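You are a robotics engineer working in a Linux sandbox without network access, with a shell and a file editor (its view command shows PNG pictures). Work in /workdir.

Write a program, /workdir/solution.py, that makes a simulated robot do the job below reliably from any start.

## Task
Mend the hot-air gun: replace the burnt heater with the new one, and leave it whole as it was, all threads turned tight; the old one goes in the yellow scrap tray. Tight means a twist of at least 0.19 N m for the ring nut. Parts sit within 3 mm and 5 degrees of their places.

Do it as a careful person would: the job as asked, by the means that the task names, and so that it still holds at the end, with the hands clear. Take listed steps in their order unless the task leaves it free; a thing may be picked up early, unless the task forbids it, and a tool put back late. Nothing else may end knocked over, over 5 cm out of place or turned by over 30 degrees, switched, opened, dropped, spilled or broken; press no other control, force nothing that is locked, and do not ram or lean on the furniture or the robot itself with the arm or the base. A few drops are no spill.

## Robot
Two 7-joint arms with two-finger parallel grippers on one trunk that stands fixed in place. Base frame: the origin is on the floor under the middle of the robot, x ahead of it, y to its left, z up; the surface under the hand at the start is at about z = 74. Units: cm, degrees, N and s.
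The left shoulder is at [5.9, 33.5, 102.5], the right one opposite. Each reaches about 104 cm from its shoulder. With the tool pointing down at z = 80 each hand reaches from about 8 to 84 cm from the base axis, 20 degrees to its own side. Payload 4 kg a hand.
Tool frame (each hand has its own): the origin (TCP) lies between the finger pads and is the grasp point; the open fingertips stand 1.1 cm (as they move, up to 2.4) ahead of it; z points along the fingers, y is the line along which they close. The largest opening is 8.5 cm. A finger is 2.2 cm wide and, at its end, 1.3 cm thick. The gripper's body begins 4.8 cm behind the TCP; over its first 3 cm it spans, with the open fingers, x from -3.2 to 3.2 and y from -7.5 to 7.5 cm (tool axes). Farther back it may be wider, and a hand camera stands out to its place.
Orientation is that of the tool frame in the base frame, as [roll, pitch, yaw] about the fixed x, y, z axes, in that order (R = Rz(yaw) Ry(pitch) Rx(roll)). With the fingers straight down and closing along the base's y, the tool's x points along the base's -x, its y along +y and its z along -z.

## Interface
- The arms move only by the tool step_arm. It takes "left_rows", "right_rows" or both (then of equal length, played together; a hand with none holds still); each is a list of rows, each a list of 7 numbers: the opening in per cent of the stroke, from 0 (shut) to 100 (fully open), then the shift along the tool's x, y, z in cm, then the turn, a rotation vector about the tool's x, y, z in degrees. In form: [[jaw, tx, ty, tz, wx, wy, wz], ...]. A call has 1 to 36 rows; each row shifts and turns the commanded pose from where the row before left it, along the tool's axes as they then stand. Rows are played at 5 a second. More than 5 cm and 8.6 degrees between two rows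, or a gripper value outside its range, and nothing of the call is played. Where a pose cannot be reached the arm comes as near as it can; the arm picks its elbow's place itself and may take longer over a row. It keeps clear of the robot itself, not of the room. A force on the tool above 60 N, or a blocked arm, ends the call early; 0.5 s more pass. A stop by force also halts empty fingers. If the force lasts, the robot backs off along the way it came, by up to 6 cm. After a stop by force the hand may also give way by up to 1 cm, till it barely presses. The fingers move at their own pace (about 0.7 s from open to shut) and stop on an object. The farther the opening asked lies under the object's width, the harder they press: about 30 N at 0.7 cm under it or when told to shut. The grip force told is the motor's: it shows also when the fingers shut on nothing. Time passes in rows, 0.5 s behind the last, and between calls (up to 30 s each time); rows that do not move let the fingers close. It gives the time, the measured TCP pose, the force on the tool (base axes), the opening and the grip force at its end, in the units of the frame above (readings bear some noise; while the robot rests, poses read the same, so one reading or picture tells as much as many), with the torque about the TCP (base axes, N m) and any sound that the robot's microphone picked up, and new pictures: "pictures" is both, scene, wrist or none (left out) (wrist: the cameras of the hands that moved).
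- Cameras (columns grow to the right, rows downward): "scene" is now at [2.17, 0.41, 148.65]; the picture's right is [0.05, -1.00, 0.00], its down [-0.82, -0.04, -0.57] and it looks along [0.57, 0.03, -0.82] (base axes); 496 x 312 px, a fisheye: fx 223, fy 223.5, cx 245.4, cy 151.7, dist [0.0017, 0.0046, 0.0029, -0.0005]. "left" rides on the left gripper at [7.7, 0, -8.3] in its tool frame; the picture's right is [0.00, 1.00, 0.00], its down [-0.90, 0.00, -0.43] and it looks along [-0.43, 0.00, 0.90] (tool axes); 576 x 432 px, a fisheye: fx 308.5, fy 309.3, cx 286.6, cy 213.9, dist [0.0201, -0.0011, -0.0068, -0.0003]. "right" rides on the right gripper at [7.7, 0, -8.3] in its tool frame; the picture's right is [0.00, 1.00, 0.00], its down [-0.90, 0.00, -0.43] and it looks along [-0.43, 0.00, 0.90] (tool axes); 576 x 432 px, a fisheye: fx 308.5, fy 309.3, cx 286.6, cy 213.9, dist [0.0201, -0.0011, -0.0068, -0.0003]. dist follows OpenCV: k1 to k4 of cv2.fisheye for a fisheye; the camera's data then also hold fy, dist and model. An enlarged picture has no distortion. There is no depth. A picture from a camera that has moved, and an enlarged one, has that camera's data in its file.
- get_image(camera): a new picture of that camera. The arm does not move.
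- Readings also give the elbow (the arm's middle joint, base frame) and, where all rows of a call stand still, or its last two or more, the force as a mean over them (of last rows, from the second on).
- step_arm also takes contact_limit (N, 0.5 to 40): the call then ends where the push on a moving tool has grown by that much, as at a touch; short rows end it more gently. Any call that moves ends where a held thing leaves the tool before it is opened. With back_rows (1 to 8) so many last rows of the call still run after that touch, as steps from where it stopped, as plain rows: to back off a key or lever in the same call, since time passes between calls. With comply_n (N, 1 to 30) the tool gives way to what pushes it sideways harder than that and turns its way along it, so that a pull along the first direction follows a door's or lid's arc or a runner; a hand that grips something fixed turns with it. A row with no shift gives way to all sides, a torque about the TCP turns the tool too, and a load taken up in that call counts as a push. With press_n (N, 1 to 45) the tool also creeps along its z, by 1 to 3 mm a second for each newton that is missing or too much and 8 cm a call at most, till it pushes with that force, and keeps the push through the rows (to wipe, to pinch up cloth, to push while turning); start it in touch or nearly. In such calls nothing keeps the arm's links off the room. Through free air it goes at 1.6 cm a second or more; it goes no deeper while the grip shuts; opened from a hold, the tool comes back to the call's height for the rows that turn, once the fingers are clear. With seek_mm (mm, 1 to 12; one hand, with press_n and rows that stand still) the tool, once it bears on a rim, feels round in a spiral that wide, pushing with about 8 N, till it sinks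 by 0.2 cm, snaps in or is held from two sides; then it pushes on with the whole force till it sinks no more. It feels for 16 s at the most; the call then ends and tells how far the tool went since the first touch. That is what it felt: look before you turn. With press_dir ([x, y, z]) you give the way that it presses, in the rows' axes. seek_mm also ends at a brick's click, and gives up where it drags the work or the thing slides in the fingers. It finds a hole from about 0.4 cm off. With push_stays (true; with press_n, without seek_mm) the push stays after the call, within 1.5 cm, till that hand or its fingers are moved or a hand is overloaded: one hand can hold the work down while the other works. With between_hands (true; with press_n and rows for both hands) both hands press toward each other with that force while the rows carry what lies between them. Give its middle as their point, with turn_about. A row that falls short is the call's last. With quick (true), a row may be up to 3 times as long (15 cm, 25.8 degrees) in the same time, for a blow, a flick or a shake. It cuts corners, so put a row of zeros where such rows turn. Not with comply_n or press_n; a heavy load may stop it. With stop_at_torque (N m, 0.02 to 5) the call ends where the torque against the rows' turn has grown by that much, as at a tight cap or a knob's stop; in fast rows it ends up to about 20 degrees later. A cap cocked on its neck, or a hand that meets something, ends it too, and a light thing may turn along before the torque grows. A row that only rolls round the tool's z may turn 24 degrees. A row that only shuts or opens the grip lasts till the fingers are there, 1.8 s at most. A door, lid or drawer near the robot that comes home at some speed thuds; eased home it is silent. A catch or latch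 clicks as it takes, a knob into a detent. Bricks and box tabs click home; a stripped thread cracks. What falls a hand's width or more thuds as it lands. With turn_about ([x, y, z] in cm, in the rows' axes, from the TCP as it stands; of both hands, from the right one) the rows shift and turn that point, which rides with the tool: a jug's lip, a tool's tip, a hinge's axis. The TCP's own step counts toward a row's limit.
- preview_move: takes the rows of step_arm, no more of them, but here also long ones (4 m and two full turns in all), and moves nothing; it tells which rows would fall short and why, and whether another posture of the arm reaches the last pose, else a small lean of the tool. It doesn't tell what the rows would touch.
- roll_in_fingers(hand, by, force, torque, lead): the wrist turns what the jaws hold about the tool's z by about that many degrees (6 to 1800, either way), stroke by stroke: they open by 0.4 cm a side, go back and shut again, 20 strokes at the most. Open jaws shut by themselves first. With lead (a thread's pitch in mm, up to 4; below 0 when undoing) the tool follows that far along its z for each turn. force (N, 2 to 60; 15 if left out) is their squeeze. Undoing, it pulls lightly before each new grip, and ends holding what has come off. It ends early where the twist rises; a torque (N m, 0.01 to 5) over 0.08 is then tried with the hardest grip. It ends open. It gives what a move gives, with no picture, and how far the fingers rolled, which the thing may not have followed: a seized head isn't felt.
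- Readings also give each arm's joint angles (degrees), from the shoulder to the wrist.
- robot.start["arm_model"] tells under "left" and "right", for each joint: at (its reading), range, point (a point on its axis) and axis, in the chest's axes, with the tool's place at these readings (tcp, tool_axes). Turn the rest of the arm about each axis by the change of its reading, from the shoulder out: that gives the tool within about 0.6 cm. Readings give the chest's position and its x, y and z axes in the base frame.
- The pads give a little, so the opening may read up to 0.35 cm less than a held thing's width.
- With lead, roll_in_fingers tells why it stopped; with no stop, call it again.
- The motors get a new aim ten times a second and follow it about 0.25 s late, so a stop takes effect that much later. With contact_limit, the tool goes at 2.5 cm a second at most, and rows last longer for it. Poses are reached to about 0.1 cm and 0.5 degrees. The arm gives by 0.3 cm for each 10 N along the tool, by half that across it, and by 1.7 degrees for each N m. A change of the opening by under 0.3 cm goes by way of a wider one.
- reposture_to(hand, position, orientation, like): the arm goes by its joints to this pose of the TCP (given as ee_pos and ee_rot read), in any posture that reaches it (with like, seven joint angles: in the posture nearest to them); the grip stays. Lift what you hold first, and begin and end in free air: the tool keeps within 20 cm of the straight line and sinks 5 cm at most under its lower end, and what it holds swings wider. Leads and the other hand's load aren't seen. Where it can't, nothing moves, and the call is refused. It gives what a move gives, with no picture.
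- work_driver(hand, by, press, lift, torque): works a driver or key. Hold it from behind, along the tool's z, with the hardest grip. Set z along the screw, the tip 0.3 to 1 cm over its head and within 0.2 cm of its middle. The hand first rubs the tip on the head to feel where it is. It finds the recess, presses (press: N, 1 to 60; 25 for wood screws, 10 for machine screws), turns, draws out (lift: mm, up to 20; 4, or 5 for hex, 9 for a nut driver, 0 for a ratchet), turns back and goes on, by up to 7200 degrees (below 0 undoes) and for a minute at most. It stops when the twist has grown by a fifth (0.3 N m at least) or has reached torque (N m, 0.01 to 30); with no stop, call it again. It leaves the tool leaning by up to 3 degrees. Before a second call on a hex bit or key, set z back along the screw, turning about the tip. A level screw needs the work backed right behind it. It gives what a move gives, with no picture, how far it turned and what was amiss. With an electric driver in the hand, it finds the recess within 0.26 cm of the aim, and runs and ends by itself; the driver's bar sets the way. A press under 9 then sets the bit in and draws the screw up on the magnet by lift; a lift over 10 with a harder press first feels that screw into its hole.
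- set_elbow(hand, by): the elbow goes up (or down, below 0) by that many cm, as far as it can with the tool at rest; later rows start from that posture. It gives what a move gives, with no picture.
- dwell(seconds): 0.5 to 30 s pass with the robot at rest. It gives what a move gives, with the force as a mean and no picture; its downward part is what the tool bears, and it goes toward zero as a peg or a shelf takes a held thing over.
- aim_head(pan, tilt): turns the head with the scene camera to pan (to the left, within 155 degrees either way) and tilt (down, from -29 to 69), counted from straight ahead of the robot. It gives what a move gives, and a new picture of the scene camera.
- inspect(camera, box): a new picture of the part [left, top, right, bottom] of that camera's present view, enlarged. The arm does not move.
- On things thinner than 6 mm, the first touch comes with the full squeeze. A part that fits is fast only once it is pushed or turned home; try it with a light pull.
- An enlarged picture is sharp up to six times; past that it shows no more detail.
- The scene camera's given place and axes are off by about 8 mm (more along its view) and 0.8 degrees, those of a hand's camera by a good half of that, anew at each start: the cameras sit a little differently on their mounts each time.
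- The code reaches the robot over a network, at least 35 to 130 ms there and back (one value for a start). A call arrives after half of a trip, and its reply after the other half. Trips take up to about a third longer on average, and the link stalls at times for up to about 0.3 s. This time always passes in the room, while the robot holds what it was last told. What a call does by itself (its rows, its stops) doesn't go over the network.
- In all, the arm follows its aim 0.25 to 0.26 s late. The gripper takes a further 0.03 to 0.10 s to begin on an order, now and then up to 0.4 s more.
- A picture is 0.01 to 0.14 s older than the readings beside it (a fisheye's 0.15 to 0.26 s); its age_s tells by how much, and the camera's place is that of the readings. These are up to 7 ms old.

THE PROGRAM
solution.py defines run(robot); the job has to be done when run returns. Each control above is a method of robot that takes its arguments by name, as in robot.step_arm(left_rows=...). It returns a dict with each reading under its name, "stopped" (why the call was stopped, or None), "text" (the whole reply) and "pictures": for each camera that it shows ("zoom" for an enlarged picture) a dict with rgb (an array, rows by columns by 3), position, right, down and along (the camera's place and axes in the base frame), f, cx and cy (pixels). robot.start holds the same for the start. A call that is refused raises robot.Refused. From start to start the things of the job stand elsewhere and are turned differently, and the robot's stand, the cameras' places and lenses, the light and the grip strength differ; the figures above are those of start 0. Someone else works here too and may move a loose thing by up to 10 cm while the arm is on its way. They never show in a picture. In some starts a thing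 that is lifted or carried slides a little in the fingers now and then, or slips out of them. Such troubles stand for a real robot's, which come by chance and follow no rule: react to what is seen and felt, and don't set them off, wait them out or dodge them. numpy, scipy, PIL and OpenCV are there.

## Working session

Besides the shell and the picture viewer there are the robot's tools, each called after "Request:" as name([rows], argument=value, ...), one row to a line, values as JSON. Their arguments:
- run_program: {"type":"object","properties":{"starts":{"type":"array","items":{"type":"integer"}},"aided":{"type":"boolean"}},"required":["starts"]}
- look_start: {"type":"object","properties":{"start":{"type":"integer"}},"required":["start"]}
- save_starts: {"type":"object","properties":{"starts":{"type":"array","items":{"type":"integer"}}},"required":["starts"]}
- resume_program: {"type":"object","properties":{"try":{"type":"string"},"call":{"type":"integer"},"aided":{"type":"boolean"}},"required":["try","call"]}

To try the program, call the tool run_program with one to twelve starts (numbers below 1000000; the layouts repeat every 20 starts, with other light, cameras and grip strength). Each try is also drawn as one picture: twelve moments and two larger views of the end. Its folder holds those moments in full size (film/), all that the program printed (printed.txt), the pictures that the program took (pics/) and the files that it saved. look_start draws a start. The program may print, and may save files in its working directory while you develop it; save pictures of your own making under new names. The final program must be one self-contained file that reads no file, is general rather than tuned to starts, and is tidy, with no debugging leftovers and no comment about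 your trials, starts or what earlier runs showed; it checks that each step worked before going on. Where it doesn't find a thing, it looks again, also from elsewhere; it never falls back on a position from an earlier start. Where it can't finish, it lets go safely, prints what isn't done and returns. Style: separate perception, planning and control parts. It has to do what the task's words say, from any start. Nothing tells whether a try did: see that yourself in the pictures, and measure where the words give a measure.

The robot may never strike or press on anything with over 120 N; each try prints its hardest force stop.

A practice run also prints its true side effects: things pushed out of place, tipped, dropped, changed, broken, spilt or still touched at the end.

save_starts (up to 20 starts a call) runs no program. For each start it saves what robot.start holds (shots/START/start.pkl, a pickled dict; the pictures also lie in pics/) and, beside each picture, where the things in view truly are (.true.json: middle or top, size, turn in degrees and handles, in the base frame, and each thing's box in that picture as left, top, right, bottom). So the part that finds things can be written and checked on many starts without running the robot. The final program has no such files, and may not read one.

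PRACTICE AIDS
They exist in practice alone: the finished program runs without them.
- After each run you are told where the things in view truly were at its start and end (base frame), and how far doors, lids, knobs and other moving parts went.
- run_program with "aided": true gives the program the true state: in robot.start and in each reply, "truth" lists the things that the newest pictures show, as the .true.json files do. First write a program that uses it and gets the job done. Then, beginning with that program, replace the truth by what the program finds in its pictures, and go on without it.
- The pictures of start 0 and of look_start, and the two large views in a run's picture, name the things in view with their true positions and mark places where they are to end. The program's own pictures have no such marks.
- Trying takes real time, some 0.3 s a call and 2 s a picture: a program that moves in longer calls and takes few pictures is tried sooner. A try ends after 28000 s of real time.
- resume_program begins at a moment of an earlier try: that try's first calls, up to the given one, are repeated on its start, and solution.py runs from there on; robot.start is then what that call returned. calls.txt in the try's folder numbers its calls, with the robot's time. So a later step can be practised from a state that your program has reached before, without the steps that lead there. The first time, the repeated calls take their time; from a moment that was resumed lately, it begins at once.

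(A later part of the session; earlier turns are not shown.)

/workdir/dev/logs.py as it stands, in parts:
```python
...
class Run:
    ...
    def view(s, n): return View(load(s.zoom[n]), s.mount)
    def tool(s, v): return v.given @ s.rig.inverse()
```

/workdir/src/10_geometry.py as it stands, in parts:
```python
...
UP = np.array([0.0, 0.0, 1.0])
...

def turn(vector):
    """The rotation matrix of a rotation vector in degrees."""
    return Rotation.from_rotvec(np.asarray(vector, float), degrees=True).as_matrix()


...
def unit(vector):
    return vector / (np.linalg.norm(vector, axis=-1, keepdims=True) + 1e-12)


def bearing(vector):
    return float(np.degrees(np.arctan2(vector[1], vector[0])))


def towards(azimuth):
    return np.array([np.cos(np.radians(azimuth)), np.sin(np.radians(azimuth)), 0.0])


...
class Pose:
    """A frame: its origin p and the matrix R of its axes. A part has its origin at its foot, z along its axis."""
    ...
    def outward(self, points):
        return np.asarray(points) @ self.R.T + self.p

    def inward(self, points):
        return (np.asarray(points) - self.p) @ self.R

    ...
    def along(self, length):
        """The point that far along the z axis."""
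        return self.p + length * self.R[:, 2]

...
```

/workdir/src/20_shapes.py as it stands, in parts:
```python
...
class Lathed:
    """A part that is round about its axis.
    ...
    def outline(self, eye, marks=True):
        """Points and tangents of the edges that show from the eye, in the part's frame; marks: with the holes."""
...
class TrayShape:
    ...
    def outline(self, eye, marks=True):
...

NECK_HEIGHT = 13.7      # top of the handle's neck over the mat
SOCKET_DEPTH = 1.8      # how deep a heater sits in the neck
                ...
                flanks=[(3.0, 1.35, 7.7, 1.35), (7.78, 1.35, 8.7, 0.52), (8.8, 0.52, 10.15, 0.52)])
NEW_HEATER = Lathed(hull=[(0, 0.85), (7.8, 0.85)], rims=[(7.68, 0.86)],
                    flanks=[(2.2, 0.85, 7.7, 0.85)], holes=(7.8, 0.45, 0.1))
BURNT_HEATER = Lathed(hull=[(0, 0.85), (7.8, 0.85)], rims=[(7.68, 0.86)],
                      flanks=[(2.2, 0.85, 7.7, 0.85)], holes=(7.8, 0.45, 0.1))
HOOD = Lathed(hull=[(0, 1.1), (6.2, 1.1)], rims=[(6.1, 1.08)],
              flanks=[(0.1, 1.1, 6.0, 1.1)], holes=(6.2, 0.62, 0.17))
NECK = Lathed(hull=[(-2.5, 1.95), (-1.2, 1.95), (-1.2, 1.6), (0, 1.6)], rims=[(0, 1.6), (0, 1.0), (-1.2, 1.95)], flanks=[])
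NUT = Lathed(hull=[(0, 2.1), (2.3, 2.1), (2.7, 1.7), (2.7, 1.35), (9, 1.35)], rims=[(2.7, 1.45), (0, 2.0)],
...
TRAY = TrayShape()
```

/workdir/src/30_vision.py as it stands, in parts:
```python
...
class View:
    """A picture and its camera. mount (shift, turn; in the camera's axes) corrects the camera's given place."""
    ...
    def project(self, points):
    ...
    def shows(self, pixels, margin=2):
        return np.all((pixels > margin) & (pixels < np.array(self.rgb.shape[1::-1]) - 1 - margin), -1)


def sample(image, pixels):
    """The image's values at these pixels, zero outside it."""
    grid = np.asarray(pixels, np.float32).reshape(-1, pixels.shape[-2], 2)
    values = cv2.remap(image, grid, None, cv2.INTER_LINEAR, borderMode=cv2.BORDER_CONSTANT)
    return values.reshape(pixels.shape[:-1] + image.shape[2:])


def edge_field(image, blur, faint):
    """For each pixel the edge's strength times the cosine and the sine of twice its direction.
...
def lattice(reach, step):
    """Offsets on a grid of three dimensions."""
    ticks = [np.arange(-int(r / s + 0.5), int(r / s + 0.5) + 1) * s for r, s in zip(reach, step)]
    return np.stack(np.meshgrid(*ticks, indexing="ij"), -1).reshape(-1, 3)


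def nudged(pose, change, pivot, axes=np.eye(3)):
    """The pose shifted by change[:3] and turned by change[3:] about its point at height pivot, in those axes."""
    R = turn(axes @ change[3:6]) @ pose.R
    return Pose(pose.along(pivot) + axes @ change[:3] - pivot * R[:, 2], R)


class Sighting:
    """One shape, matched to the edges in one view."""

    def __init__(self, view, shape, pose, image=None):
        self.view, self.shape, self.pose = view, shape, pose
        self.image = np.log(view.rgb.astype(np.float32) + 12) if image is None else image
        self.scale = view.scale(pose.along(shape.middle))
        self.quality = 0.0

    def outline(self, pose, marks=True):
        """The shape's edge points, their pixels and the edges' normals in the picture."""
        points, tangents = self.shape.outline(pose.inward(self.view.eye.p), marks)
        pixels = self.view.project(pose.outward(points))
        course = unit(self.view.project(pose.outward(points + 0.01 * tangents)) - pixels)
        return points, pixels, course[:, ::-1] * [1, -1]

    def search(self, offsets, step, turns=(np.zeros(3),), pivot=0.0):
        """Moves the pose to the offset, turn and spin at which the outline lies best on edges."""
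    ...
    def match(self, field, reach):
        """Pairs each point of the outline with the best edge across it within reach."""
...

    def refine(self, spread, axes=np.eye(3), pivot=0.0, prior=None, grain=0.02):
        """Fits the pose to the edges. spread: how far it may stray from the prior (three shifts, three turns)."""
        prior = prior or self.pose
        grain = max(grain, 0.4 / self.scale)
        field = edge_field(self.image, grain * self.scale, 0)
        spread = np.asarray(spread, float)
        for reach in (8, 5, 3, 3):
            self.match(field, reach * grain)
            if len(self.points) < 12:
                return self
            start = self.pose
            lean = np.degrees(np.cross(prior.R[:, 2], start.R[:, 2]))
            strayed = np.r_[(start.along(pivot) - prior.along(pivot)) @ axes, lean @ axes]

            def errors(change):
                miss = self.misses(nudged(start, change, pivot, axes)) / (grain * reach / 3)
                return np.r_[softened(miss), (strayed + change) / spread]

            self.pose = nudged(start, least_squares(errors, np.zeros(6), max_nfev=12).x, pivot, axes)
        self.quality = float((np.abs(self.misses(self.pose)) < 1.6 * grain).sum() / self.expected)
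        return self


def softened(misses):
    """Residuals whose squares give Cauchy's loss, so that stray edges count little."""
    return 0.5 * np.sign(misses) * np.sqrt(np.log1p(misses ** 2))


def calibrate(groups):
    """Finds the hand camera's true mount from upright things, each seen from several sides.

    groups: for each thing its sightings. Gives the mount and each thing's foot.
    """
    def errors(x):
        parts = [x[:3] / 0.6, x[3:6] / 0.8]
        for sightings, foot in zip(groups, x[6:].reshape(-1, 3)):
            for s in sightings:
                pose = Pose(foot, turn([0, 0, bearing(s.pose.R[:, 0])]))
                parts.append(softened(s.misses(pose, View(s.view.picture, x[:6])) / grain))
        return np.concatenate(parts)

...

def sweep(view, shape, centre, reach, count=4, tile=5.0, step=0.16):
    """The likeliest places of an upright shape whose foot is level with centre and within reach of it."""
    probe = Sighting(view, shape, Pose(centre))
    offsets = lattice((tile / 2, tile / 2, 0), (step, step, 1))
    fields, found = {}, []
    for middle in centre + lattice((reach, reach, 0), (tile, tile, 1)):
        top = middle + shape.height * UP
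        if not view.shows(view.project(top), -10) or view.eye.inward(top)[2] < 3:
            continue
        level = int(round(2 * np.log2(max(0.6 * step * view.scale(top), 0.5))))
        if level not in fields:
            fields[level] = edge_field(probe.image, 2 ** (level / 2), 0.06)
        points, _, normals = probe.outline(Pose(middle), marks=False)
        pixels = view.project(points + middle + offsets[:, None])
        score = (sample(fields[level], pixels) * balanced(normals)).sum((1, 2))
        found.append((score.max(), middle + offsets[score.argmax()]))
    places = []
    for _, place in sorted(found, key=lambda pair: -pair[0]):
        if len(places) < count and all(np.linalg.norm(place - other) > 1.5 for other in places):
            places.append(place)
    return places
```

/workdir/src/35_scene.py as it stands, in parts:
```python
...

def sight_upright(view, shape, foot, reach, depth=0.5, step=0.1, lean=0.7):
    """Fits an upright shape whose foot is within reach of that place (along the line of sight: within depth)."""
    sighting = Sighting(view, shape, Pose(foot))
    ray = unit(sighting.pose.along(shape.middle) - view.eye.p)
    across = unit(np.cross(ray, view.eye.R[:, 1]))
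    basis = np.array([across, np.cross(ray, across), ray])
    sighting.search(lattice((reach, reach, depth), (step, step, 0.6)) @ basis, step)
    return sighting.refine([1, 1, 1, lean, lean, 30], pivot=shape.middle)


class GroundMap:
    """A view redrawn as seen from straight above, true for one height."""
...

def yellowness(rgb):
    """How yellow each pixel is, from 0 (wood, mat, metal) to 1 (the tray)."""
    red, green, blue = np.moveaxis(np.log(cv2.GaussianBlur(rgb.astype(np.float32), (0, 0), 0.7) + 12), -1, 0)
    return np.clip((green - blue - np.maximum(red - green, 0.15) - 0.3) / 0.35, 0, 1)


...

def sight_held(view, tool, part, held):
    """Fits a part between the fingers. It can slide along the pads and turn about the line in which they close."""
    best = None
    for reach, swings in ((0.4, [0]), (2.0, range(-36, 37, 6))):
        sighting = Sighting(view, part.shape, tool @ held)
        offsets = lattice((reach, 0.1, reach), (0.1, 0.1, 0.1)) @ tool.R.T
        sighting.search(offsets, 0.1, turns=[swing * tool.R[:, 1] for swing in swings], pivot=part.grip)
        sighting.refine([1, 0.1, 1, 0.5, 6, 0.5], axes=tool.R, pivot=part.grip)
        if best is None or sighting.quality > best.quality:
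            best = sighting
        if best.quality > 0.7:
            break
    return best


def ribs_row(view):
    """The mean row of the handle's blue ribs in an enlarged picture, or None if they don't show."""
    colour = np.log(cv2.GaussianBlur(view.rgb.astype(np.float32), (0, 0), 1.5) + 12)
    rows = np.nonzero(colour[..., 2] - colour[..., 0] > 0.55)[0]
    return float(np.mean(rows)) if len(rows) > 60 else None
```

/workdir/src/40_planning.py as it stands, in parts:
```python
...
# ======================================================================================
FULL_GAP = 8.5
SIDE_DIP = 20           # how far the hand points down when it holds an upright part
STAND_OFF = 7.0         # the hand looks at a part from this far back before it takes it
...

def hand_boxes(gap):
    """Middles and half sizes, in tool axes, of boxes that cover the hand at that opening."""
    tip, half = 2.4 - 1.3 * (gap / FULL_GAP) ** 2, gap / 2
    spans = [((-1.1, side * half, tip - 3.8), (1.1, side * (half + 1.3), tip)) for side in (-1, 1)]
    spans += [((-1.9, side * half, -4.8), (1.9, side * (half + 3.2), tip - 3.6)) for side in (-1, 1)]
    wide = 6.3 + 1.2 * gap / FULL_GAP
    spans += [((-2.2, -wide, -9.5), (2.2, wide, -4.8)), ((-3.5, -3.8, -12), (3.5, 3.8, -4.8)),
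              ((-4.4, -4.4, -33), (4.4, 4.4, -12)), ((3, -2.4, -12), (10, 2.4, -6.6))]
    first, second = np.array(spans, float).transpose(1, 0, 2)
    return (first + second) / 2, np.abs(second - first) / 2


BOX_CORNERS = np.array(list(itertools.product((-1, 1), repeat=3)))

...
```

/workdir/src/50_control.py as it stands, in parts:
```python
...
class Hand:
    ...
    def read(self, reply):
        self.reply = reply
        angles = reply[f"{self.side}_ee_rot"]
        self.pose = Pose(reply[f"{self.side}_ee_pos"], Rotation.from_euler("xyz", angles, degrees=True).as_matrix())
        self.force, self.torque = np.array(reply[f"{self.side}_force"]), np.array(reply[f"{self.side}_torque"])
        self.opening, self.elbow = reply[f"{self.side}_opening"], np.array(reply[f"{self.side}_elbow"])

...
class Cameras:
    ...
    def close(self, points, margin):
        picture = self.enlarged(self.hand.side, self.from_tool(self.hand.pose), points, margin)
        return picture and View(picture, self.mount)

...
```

View /workdir/m.png

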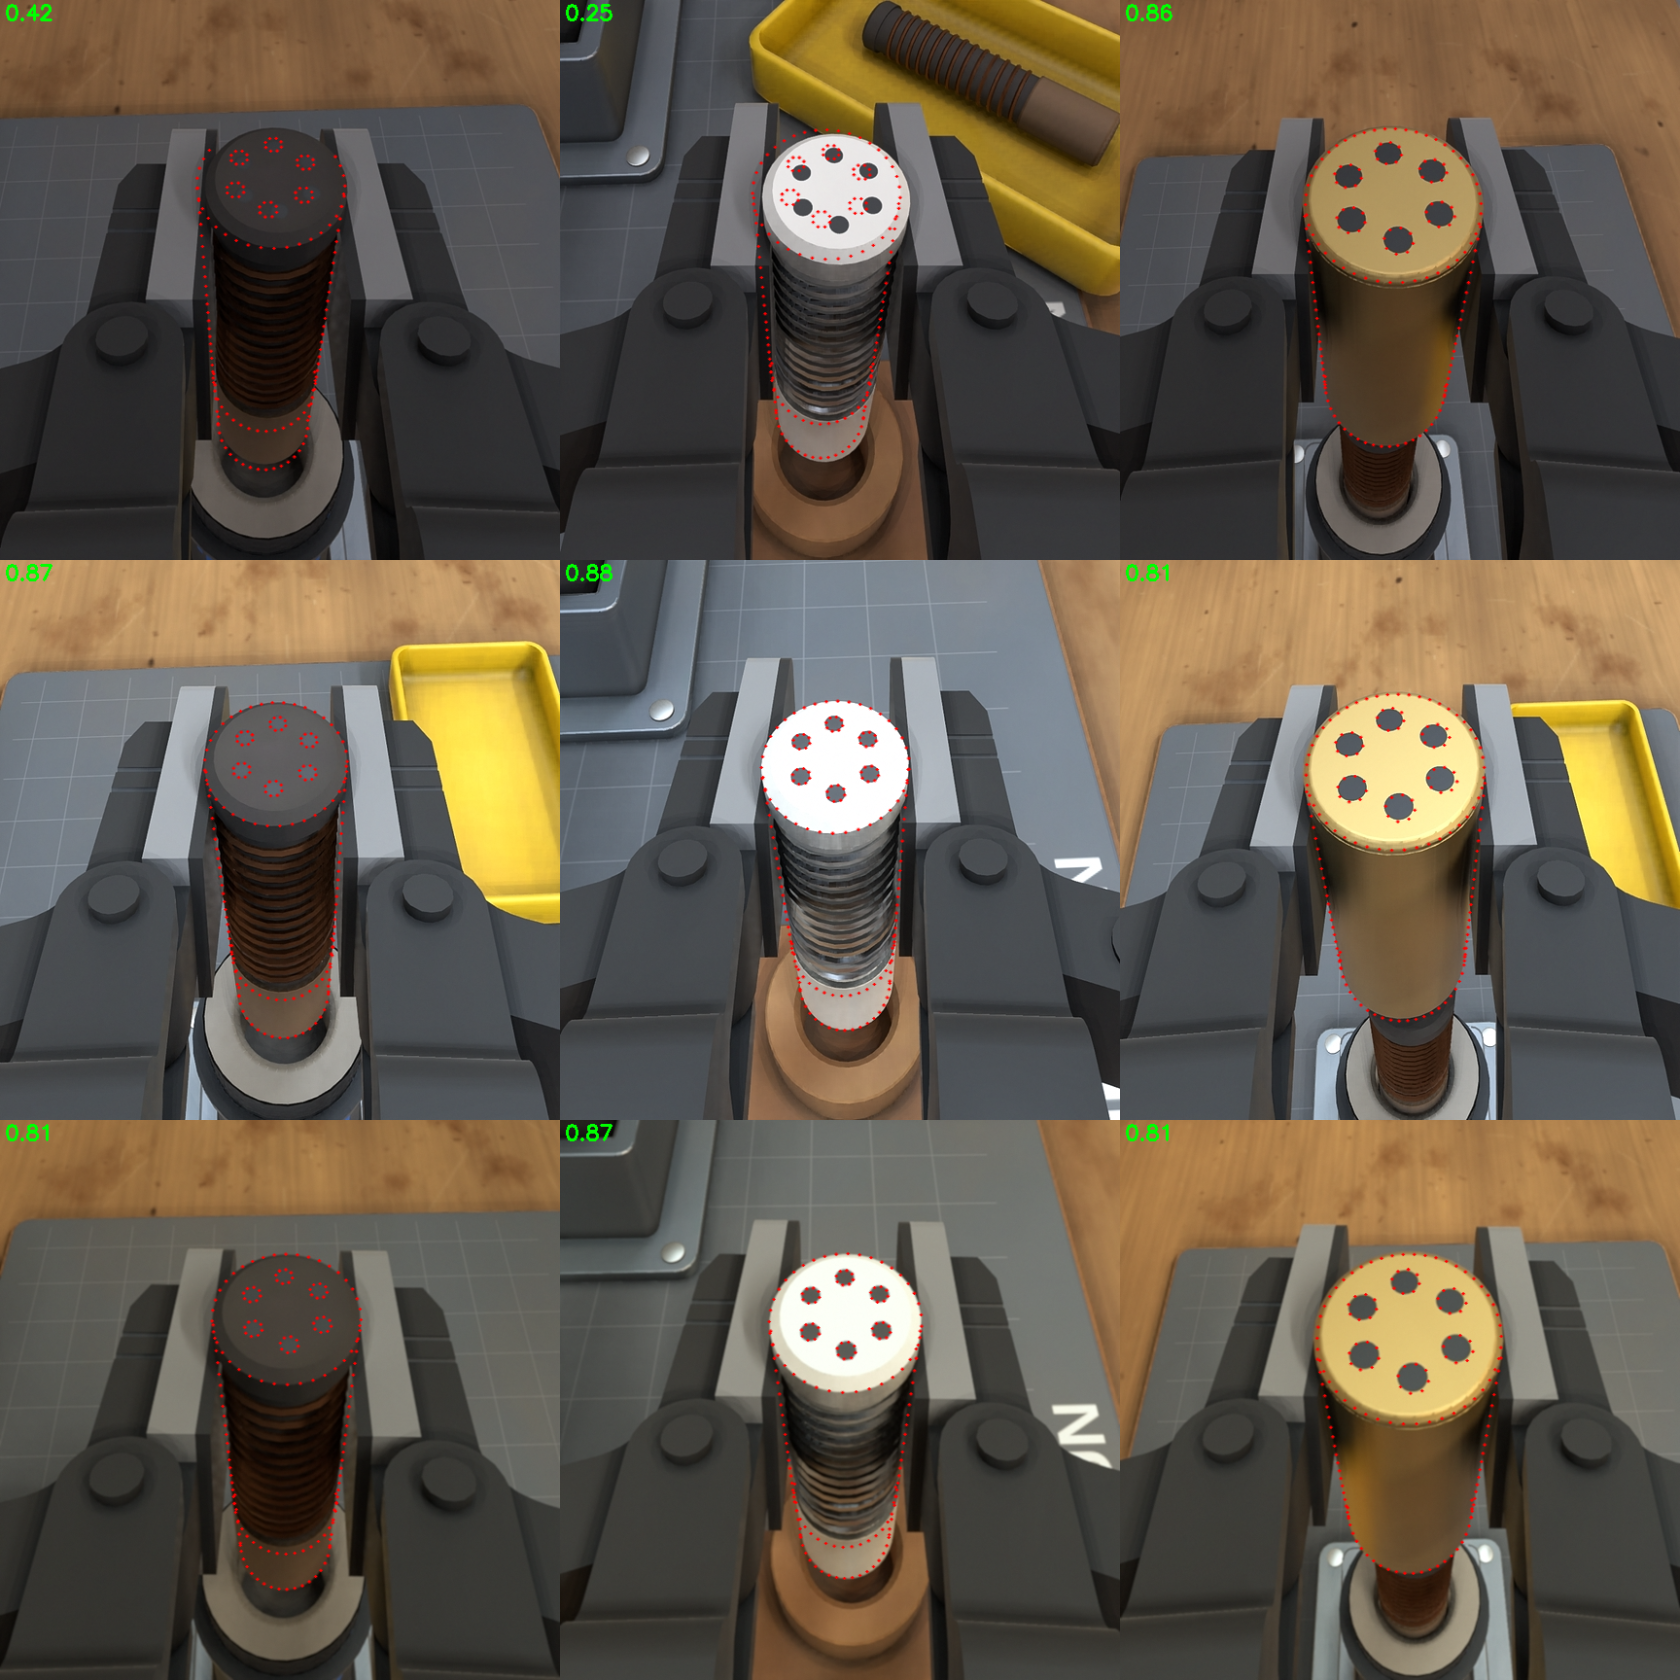

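```bash
cd /workdir && cp -r src src_v1 && python3 - <<'E'
def sub(p, a, b, n=1):
    s = open(p).read()
    assert s.count(a) >= 1, (p, a)
    open(p, 'w').write(s.replace(a, b) if n == 0 else s.replace(a, b, n))

# ---- geometry
sub('src/10_geometry.py', '''def turn(vector):''', '''class Dropped(Failure):
    """A part is no longer in the hand, nor where it was meant to be put."""


def turn(vector):''')

# ---- shapes
p = 'src/20_shapes.py'
sub(p, '''NEW_HEATER = Lathed(hull=[(0, 0.85), (7.8, 0.85)], rims=[(7.68, 0.86)],
                    flanks=[(2.2, 0.85, 7.7, 0.85)], holes=(7.8, 0.45, 0.1))
BURNT_HEATER = Lathed(hull=[(0, 0.85), (7.8, 0.85)], rims=[(7.68, 0.86)],
                      flanks=[(2.2, 0.85, 7.7, 0.85)], holes=(7.8, 0.45, 0.1))
HOOD = Lathed(hull=[(0, 1.1), (6.2, 1.1)], rims=[(6.1, 1.08)],
              flanks=[(0.1, 1.1, 6.0, 1.1)], holes=(6.2, 0.62, 0.17))
''', '''SEATED_HEATER = Lathed(hull=[(0, 0.85), (7.8, 0.85)], rims=[(7.68, 0.86)],
                       flanks=[(2.3, 0.83, 7.7, 0.83)], holes=(7.8, 0.45, 0.1))
HEATER = Lathed(hull=[(0, 0.85), (7.8, 0.85)], rims=[(7.68, 0.86), (0, 0.84)],
                flanks=[(0.1, 0.84, 7.7, 0.83)], holes=(7.8, 0.45, 0.1))
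HOOD = Lathed(hull=[(0, 1.1), (6.2, 1.1)], rims=[(6.12, 1.09), (0, 1.1)],
              flanks=[(0.1, 1.1, 6.0, 1.1)], holes=(6.2, 0.61, 0.17))
''')
s = open('src/40_planning.py').read()
i, j = s.index('def hand_boxes'), s.index('BOX_CORNERS =')
boxes = s[i:j]
open('src/40_planning.py', 'w').write((s[:i].rstrip('\n') + '\n' + s[j:]).replace('FULL_GAP = 8.5\n', ''))
sub(p, 'NECK_HEIGHT = 13.7 ', boxes + 'FULL_GAP = 8.5          # the fingers\' widest opening\nMAT_THICKNESS = 0.9\nNECK_HEIGHT = 13.7 ')

# ---- vision
p = 'src/30_vision.py'
sub(p, '''class Sighting:
    """One shape, matched to the edges in one view."""

    def __init__(self, view, shape, pose, image=None):
        self.view, self.shape, self.pose = view, shape, pose
''', '''def coaxial(pose, other):
    """The pose, brought onto the other's foot and axis without a spin."""
    return Pose(other.p, turn(np.degrees(np.cross(pose.R[:, 2], other.R[:, 2]))) @ pose.R)


def behind_hand(points, eye, tool, gap):
    """Which of the points the fingers and the palm hide from the eye."""
    middles, halves = (boxes[:5] for boxes in hand_boxes(gap))
    rays = tool.inward(points[:, None] + unit(eye - points)[:, None] * np.linspace(0.4, 9, 18)[:, None])
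    return (np.abs(rays[:, :, None] - middles) < halves - 0.05).all(3).any((1, 2))


class Sighting:
    """One shape, matched to the edges in one view. hand: the pose and opening of a hand that may hide some of it."""

    def __init__(self, view, shape, pose, image=None, hand=None):
        self.view, self.shape, self.pose, self.hand = view, shape, pose, hand
''')
sub(p, '''        points, tangents = self.shape.outline(pose.inward(self.view.eye.p), marks)
''', '''        points, tangents = self.shape.outline(pose.inward(self.view.eye.p), marks)
        if self.hand:
            shown = ~behind_hand(pose.outward(points), self.view.eye.p, *self.hand)
            points, tangents = points[shown], tangents[shown]
''')
s = open(p).read()
i, j = s.index('    def refine(self'), s.index('def sweep(')
s = s[:i] + '''    def refine(self, spread, axes=np.eye(3), pivot=0.0, prior=None, grain=0.02):
        """Fits the pose to the edges. spread: how far it may stray from the prior (three shifts, three turns)."""
        self.bounds = (prior or self.pose, np.asarray(spread, float), axes, pivot)
        grain = max(grain, 0.4 / self.scale)
        field = edge_field(self.image, grain * self.scale, 0)
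        for reach in (8, 5, 3, 3):
            self.match(field, reach * grain)
            if len(self.points) < 12:
                return self
            self.pose = solve(self.misses, self.pose, grain * reach / 3, *self.bounds)
        self.quality = float((np.abs(self.misses(self.pose)) < 1.6 * grain).sum() / self.expected)
        return self


def softened(misses):
    """Residuals whose squares give Cauchy's loss, so that stray edges count little."""
    return 0.5 * np.sign(misses) * np.sqrt(np.log1p(misses ** 2))


def solve(misses, start, grain, prior, spread, axes, pivot):
    """The pose near start with the least misses."""
    lean = np.degrees(np.cross(prior.R[:, 2], start.R[:, 2]))
    strayed = np.r_[(start.along(pivot) - prior.along(pivot)) @ axes, lean @ axes]

    def errors(change):
        return np.r_[softened(misses(nudged(start, change, pivot, axes)) / grain), (strayed + change) / spread]

    return nudged(start, least_squares(errors, np.zeros(6), max_nfev=12).x, pivot, axes)


def fuse(first, second):
    """The one pose that suits the edges of both sightings of a thing."""
    def misses(pose):
        return np.concatenate([s.misses(coaxial(s.pose, pose)) for s in (first, second)])

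    pose = first.pose
    for grain in (0.4, 0.12, 0.04):
        pose = solve(misses, pose, grain, *first.bounds)
    return pose


def calibrate(sightings, foot, slack):
    """Finds a camera's true mount from its sightings of an upright thing that stands within slack of that foot.

    Gives the mount and the thing's foot.
    """
    def errors(x):
        misses = [s.misses(coaxial(s.pose, Pose(x[6:])), View(s.view.picture, x[:6])) for s in sightings]
        return np.r_[x[:3] / 0.6, x[3:6] / 0.8, (x[6:] - foot) / slack, softened(np.concatenate(misses) / grain)]

    x = np.r_[np.zeros(6), foot]
    for grain in (0.5, 0.1, 0.03):
        x = least_squares(errors, x, max_nfev=20).x
    return x[:6], x[6:]


''' + s[j:]
open(p, 'w').write(s)

# ---- scene
p = 'src/35_scene.py'
sub(p, '''def sight_upright(view, shape, foot, reach, depth=0.5, step=0.1, lean=0.7):''', '''def sight_upright(view, shape, foot, reach, depth=0.5, step=0.1, hand=None):''')
sub(p, '''    sighting = Sighting(view, shape, Pose(foot))
    ray''', '''    sighting = Sighting(view, shape, Pose(foot), hand=hand)
    ray''')
sub(p, '[1, 1, 1, lean, lean, 30]', '[1, 1, 1, 0.7, 0.7, 30]')
sub(p, '''def yellowness(rgb):''', '''def is_bare(view, spot):
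    """Whether the table shows round that spot with nothing on it."""
    ground = GroundMap(view, spot, reach=3.5)
    darkest, lightest = np.percentile(ground.colour, [3, 97], axis=(0, 1))
    return bool(ground.seen.all() and (lightest - darkest).max() < 0.35)


def yellowness(rgb):''')
s = open(p).read()
i, j = s.index('def sight_held'), s.index('def ribs_row')
s = s[:i] + '''def tray_is_filled(view, tray):
    """Whether something of a heater's size lies on the tray's yellow floor."""
    floor = lattice((*(TRAY.half - 1.0), 0), (0.25, 0.25, 1)) + (TRAY.floor + 0.8) * UP
    pixels = view.project(tray.outward(floor))
    covered = view.shows(pixels) & (sample(yellowness(view.rgb), pixels) < 0.3)
    return covered.sum() * 0.25 ** 2 > 4


def sight_held(view, tool, part, held):
    """Fits a part between the fingers. It can slide along the pads and turn about the line in which they close."""
    best = None
    for reach, swings in ((0.4, [0]), (2.0, range(-36, 37, 6))):
        sighting = Sighting(view, part.shape, tool @ held, hand=(tool, part.width))
        offsets = lattice((reach, 0.1, reach), (0.1, 0.1, 0.1)) @ tool.R.T
        sighting.search(offsets, 0.1, turns=[swing * tool.R[:, 1] for swing in swings], pivot=part.grip)
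        sighting.refine([1, 0.1, 1, 0.5, 6, 0.5], axes=tool.R, pivot=part.grip)
        if best is None or sighting.quality > best.quality:
            best = sighting
        if best.quality > 0.7:
            break
    return best


def hood_is_down(view, neck):
    """Whether the golden hood shows just over the neck's grey top, and not the dark heater."""
    facing = bearing(view.eye.p - neck)
    wall = [neck + towards(facing + a) + h * UP for a in (-20, 0, 20) for h in (0.4, 0.7, 1.0)]
    top = [neck + 1.35 * towards(facing + a) for a in range(-60, 61, 15)]
    colours = sample(np.log(view.rgb.astype(np.float32) + 12), view.project(np.array([wall, top])))
    warmth = np.median(colours[..., 1] - colours[..., 2], axis=1)
    return warmth[0] - warmth[1] > 0.4


''' + s[j:]
open(p, 'w').write(s)
E
sed -n 1,40p src/40_planning.py
```

```text
# ======================================================================================
# Planning
# ======================================================================================
SIDE_DIP = 20           # how far the hand points down when it holds an upright part
STAND_OFF = 7.0         # the hand looks at a part from this far back before it takes it


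class Part:
    """A loose part of the gun.

    grip: height of the grasp over its foot; seat: height of its foot over the neck when it is home;
    engage: how far it slides down over or into its mate; skirt: how far it reaches under its foot when carried;
    bulk: (height, radius) of balls that cover it.
    """

    def __init__(self, name, shape, width, grip, seat, engage, bulk, skirt=0.0):
        self.name, self.shape, self.width, self.grip = name, shape, width, grip
        self.seat, self.engage, self.skirt, self.bulk = seat, engage, skirt, np.array(bulk, float)

    def balls(self, pose):
        return np.c_[pose.p + self.bulk[:, :1] * pose.R[:, 2], self.bulk[:, 1]]


def rod(radius, length):
    return [(h, radius) for h in np.linspace(radius, length - 0.6 * radius, int(length / radius) + 1)]


BARREL_SET = Part("barrel", BARREL, 2.7, 4.6, 0.0, 6.2, [(1.0, 2.2)] + rod(1.4, 9) + [(9.8, 0.6)], skirt=NUT_HANG)
MICA_HOOD = Part("mica hood", HOOD, 2.2, 4.4, 0.0, 6.0, rod(1.1, 6.2))
OLD_ELEMENT = Part("burnt heater", BURNT_HEATER, 1.7, 6.0, -SOCKET_DEPTH, SOCKET_DEPTH, rod(0.85, 7.8))
NEW_ELEMENT = Part("new heater", NEW_HEATER, 1.7, 6.0, -SOCKET_DEPTH, SOCKET_DEPTH, rod(0.85, 7.8))
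BOX_CORNERS = np.array(list(itertools.product((-1, 1), repeat=3)))


def ring(centre, radius, size):
    count = int(2 * np.pi * radius / size) + 1
    return np.array([[*(centre + radius * towards(a)), size] for a in np.linspace(0, 360, count, endpoint=False)])
```

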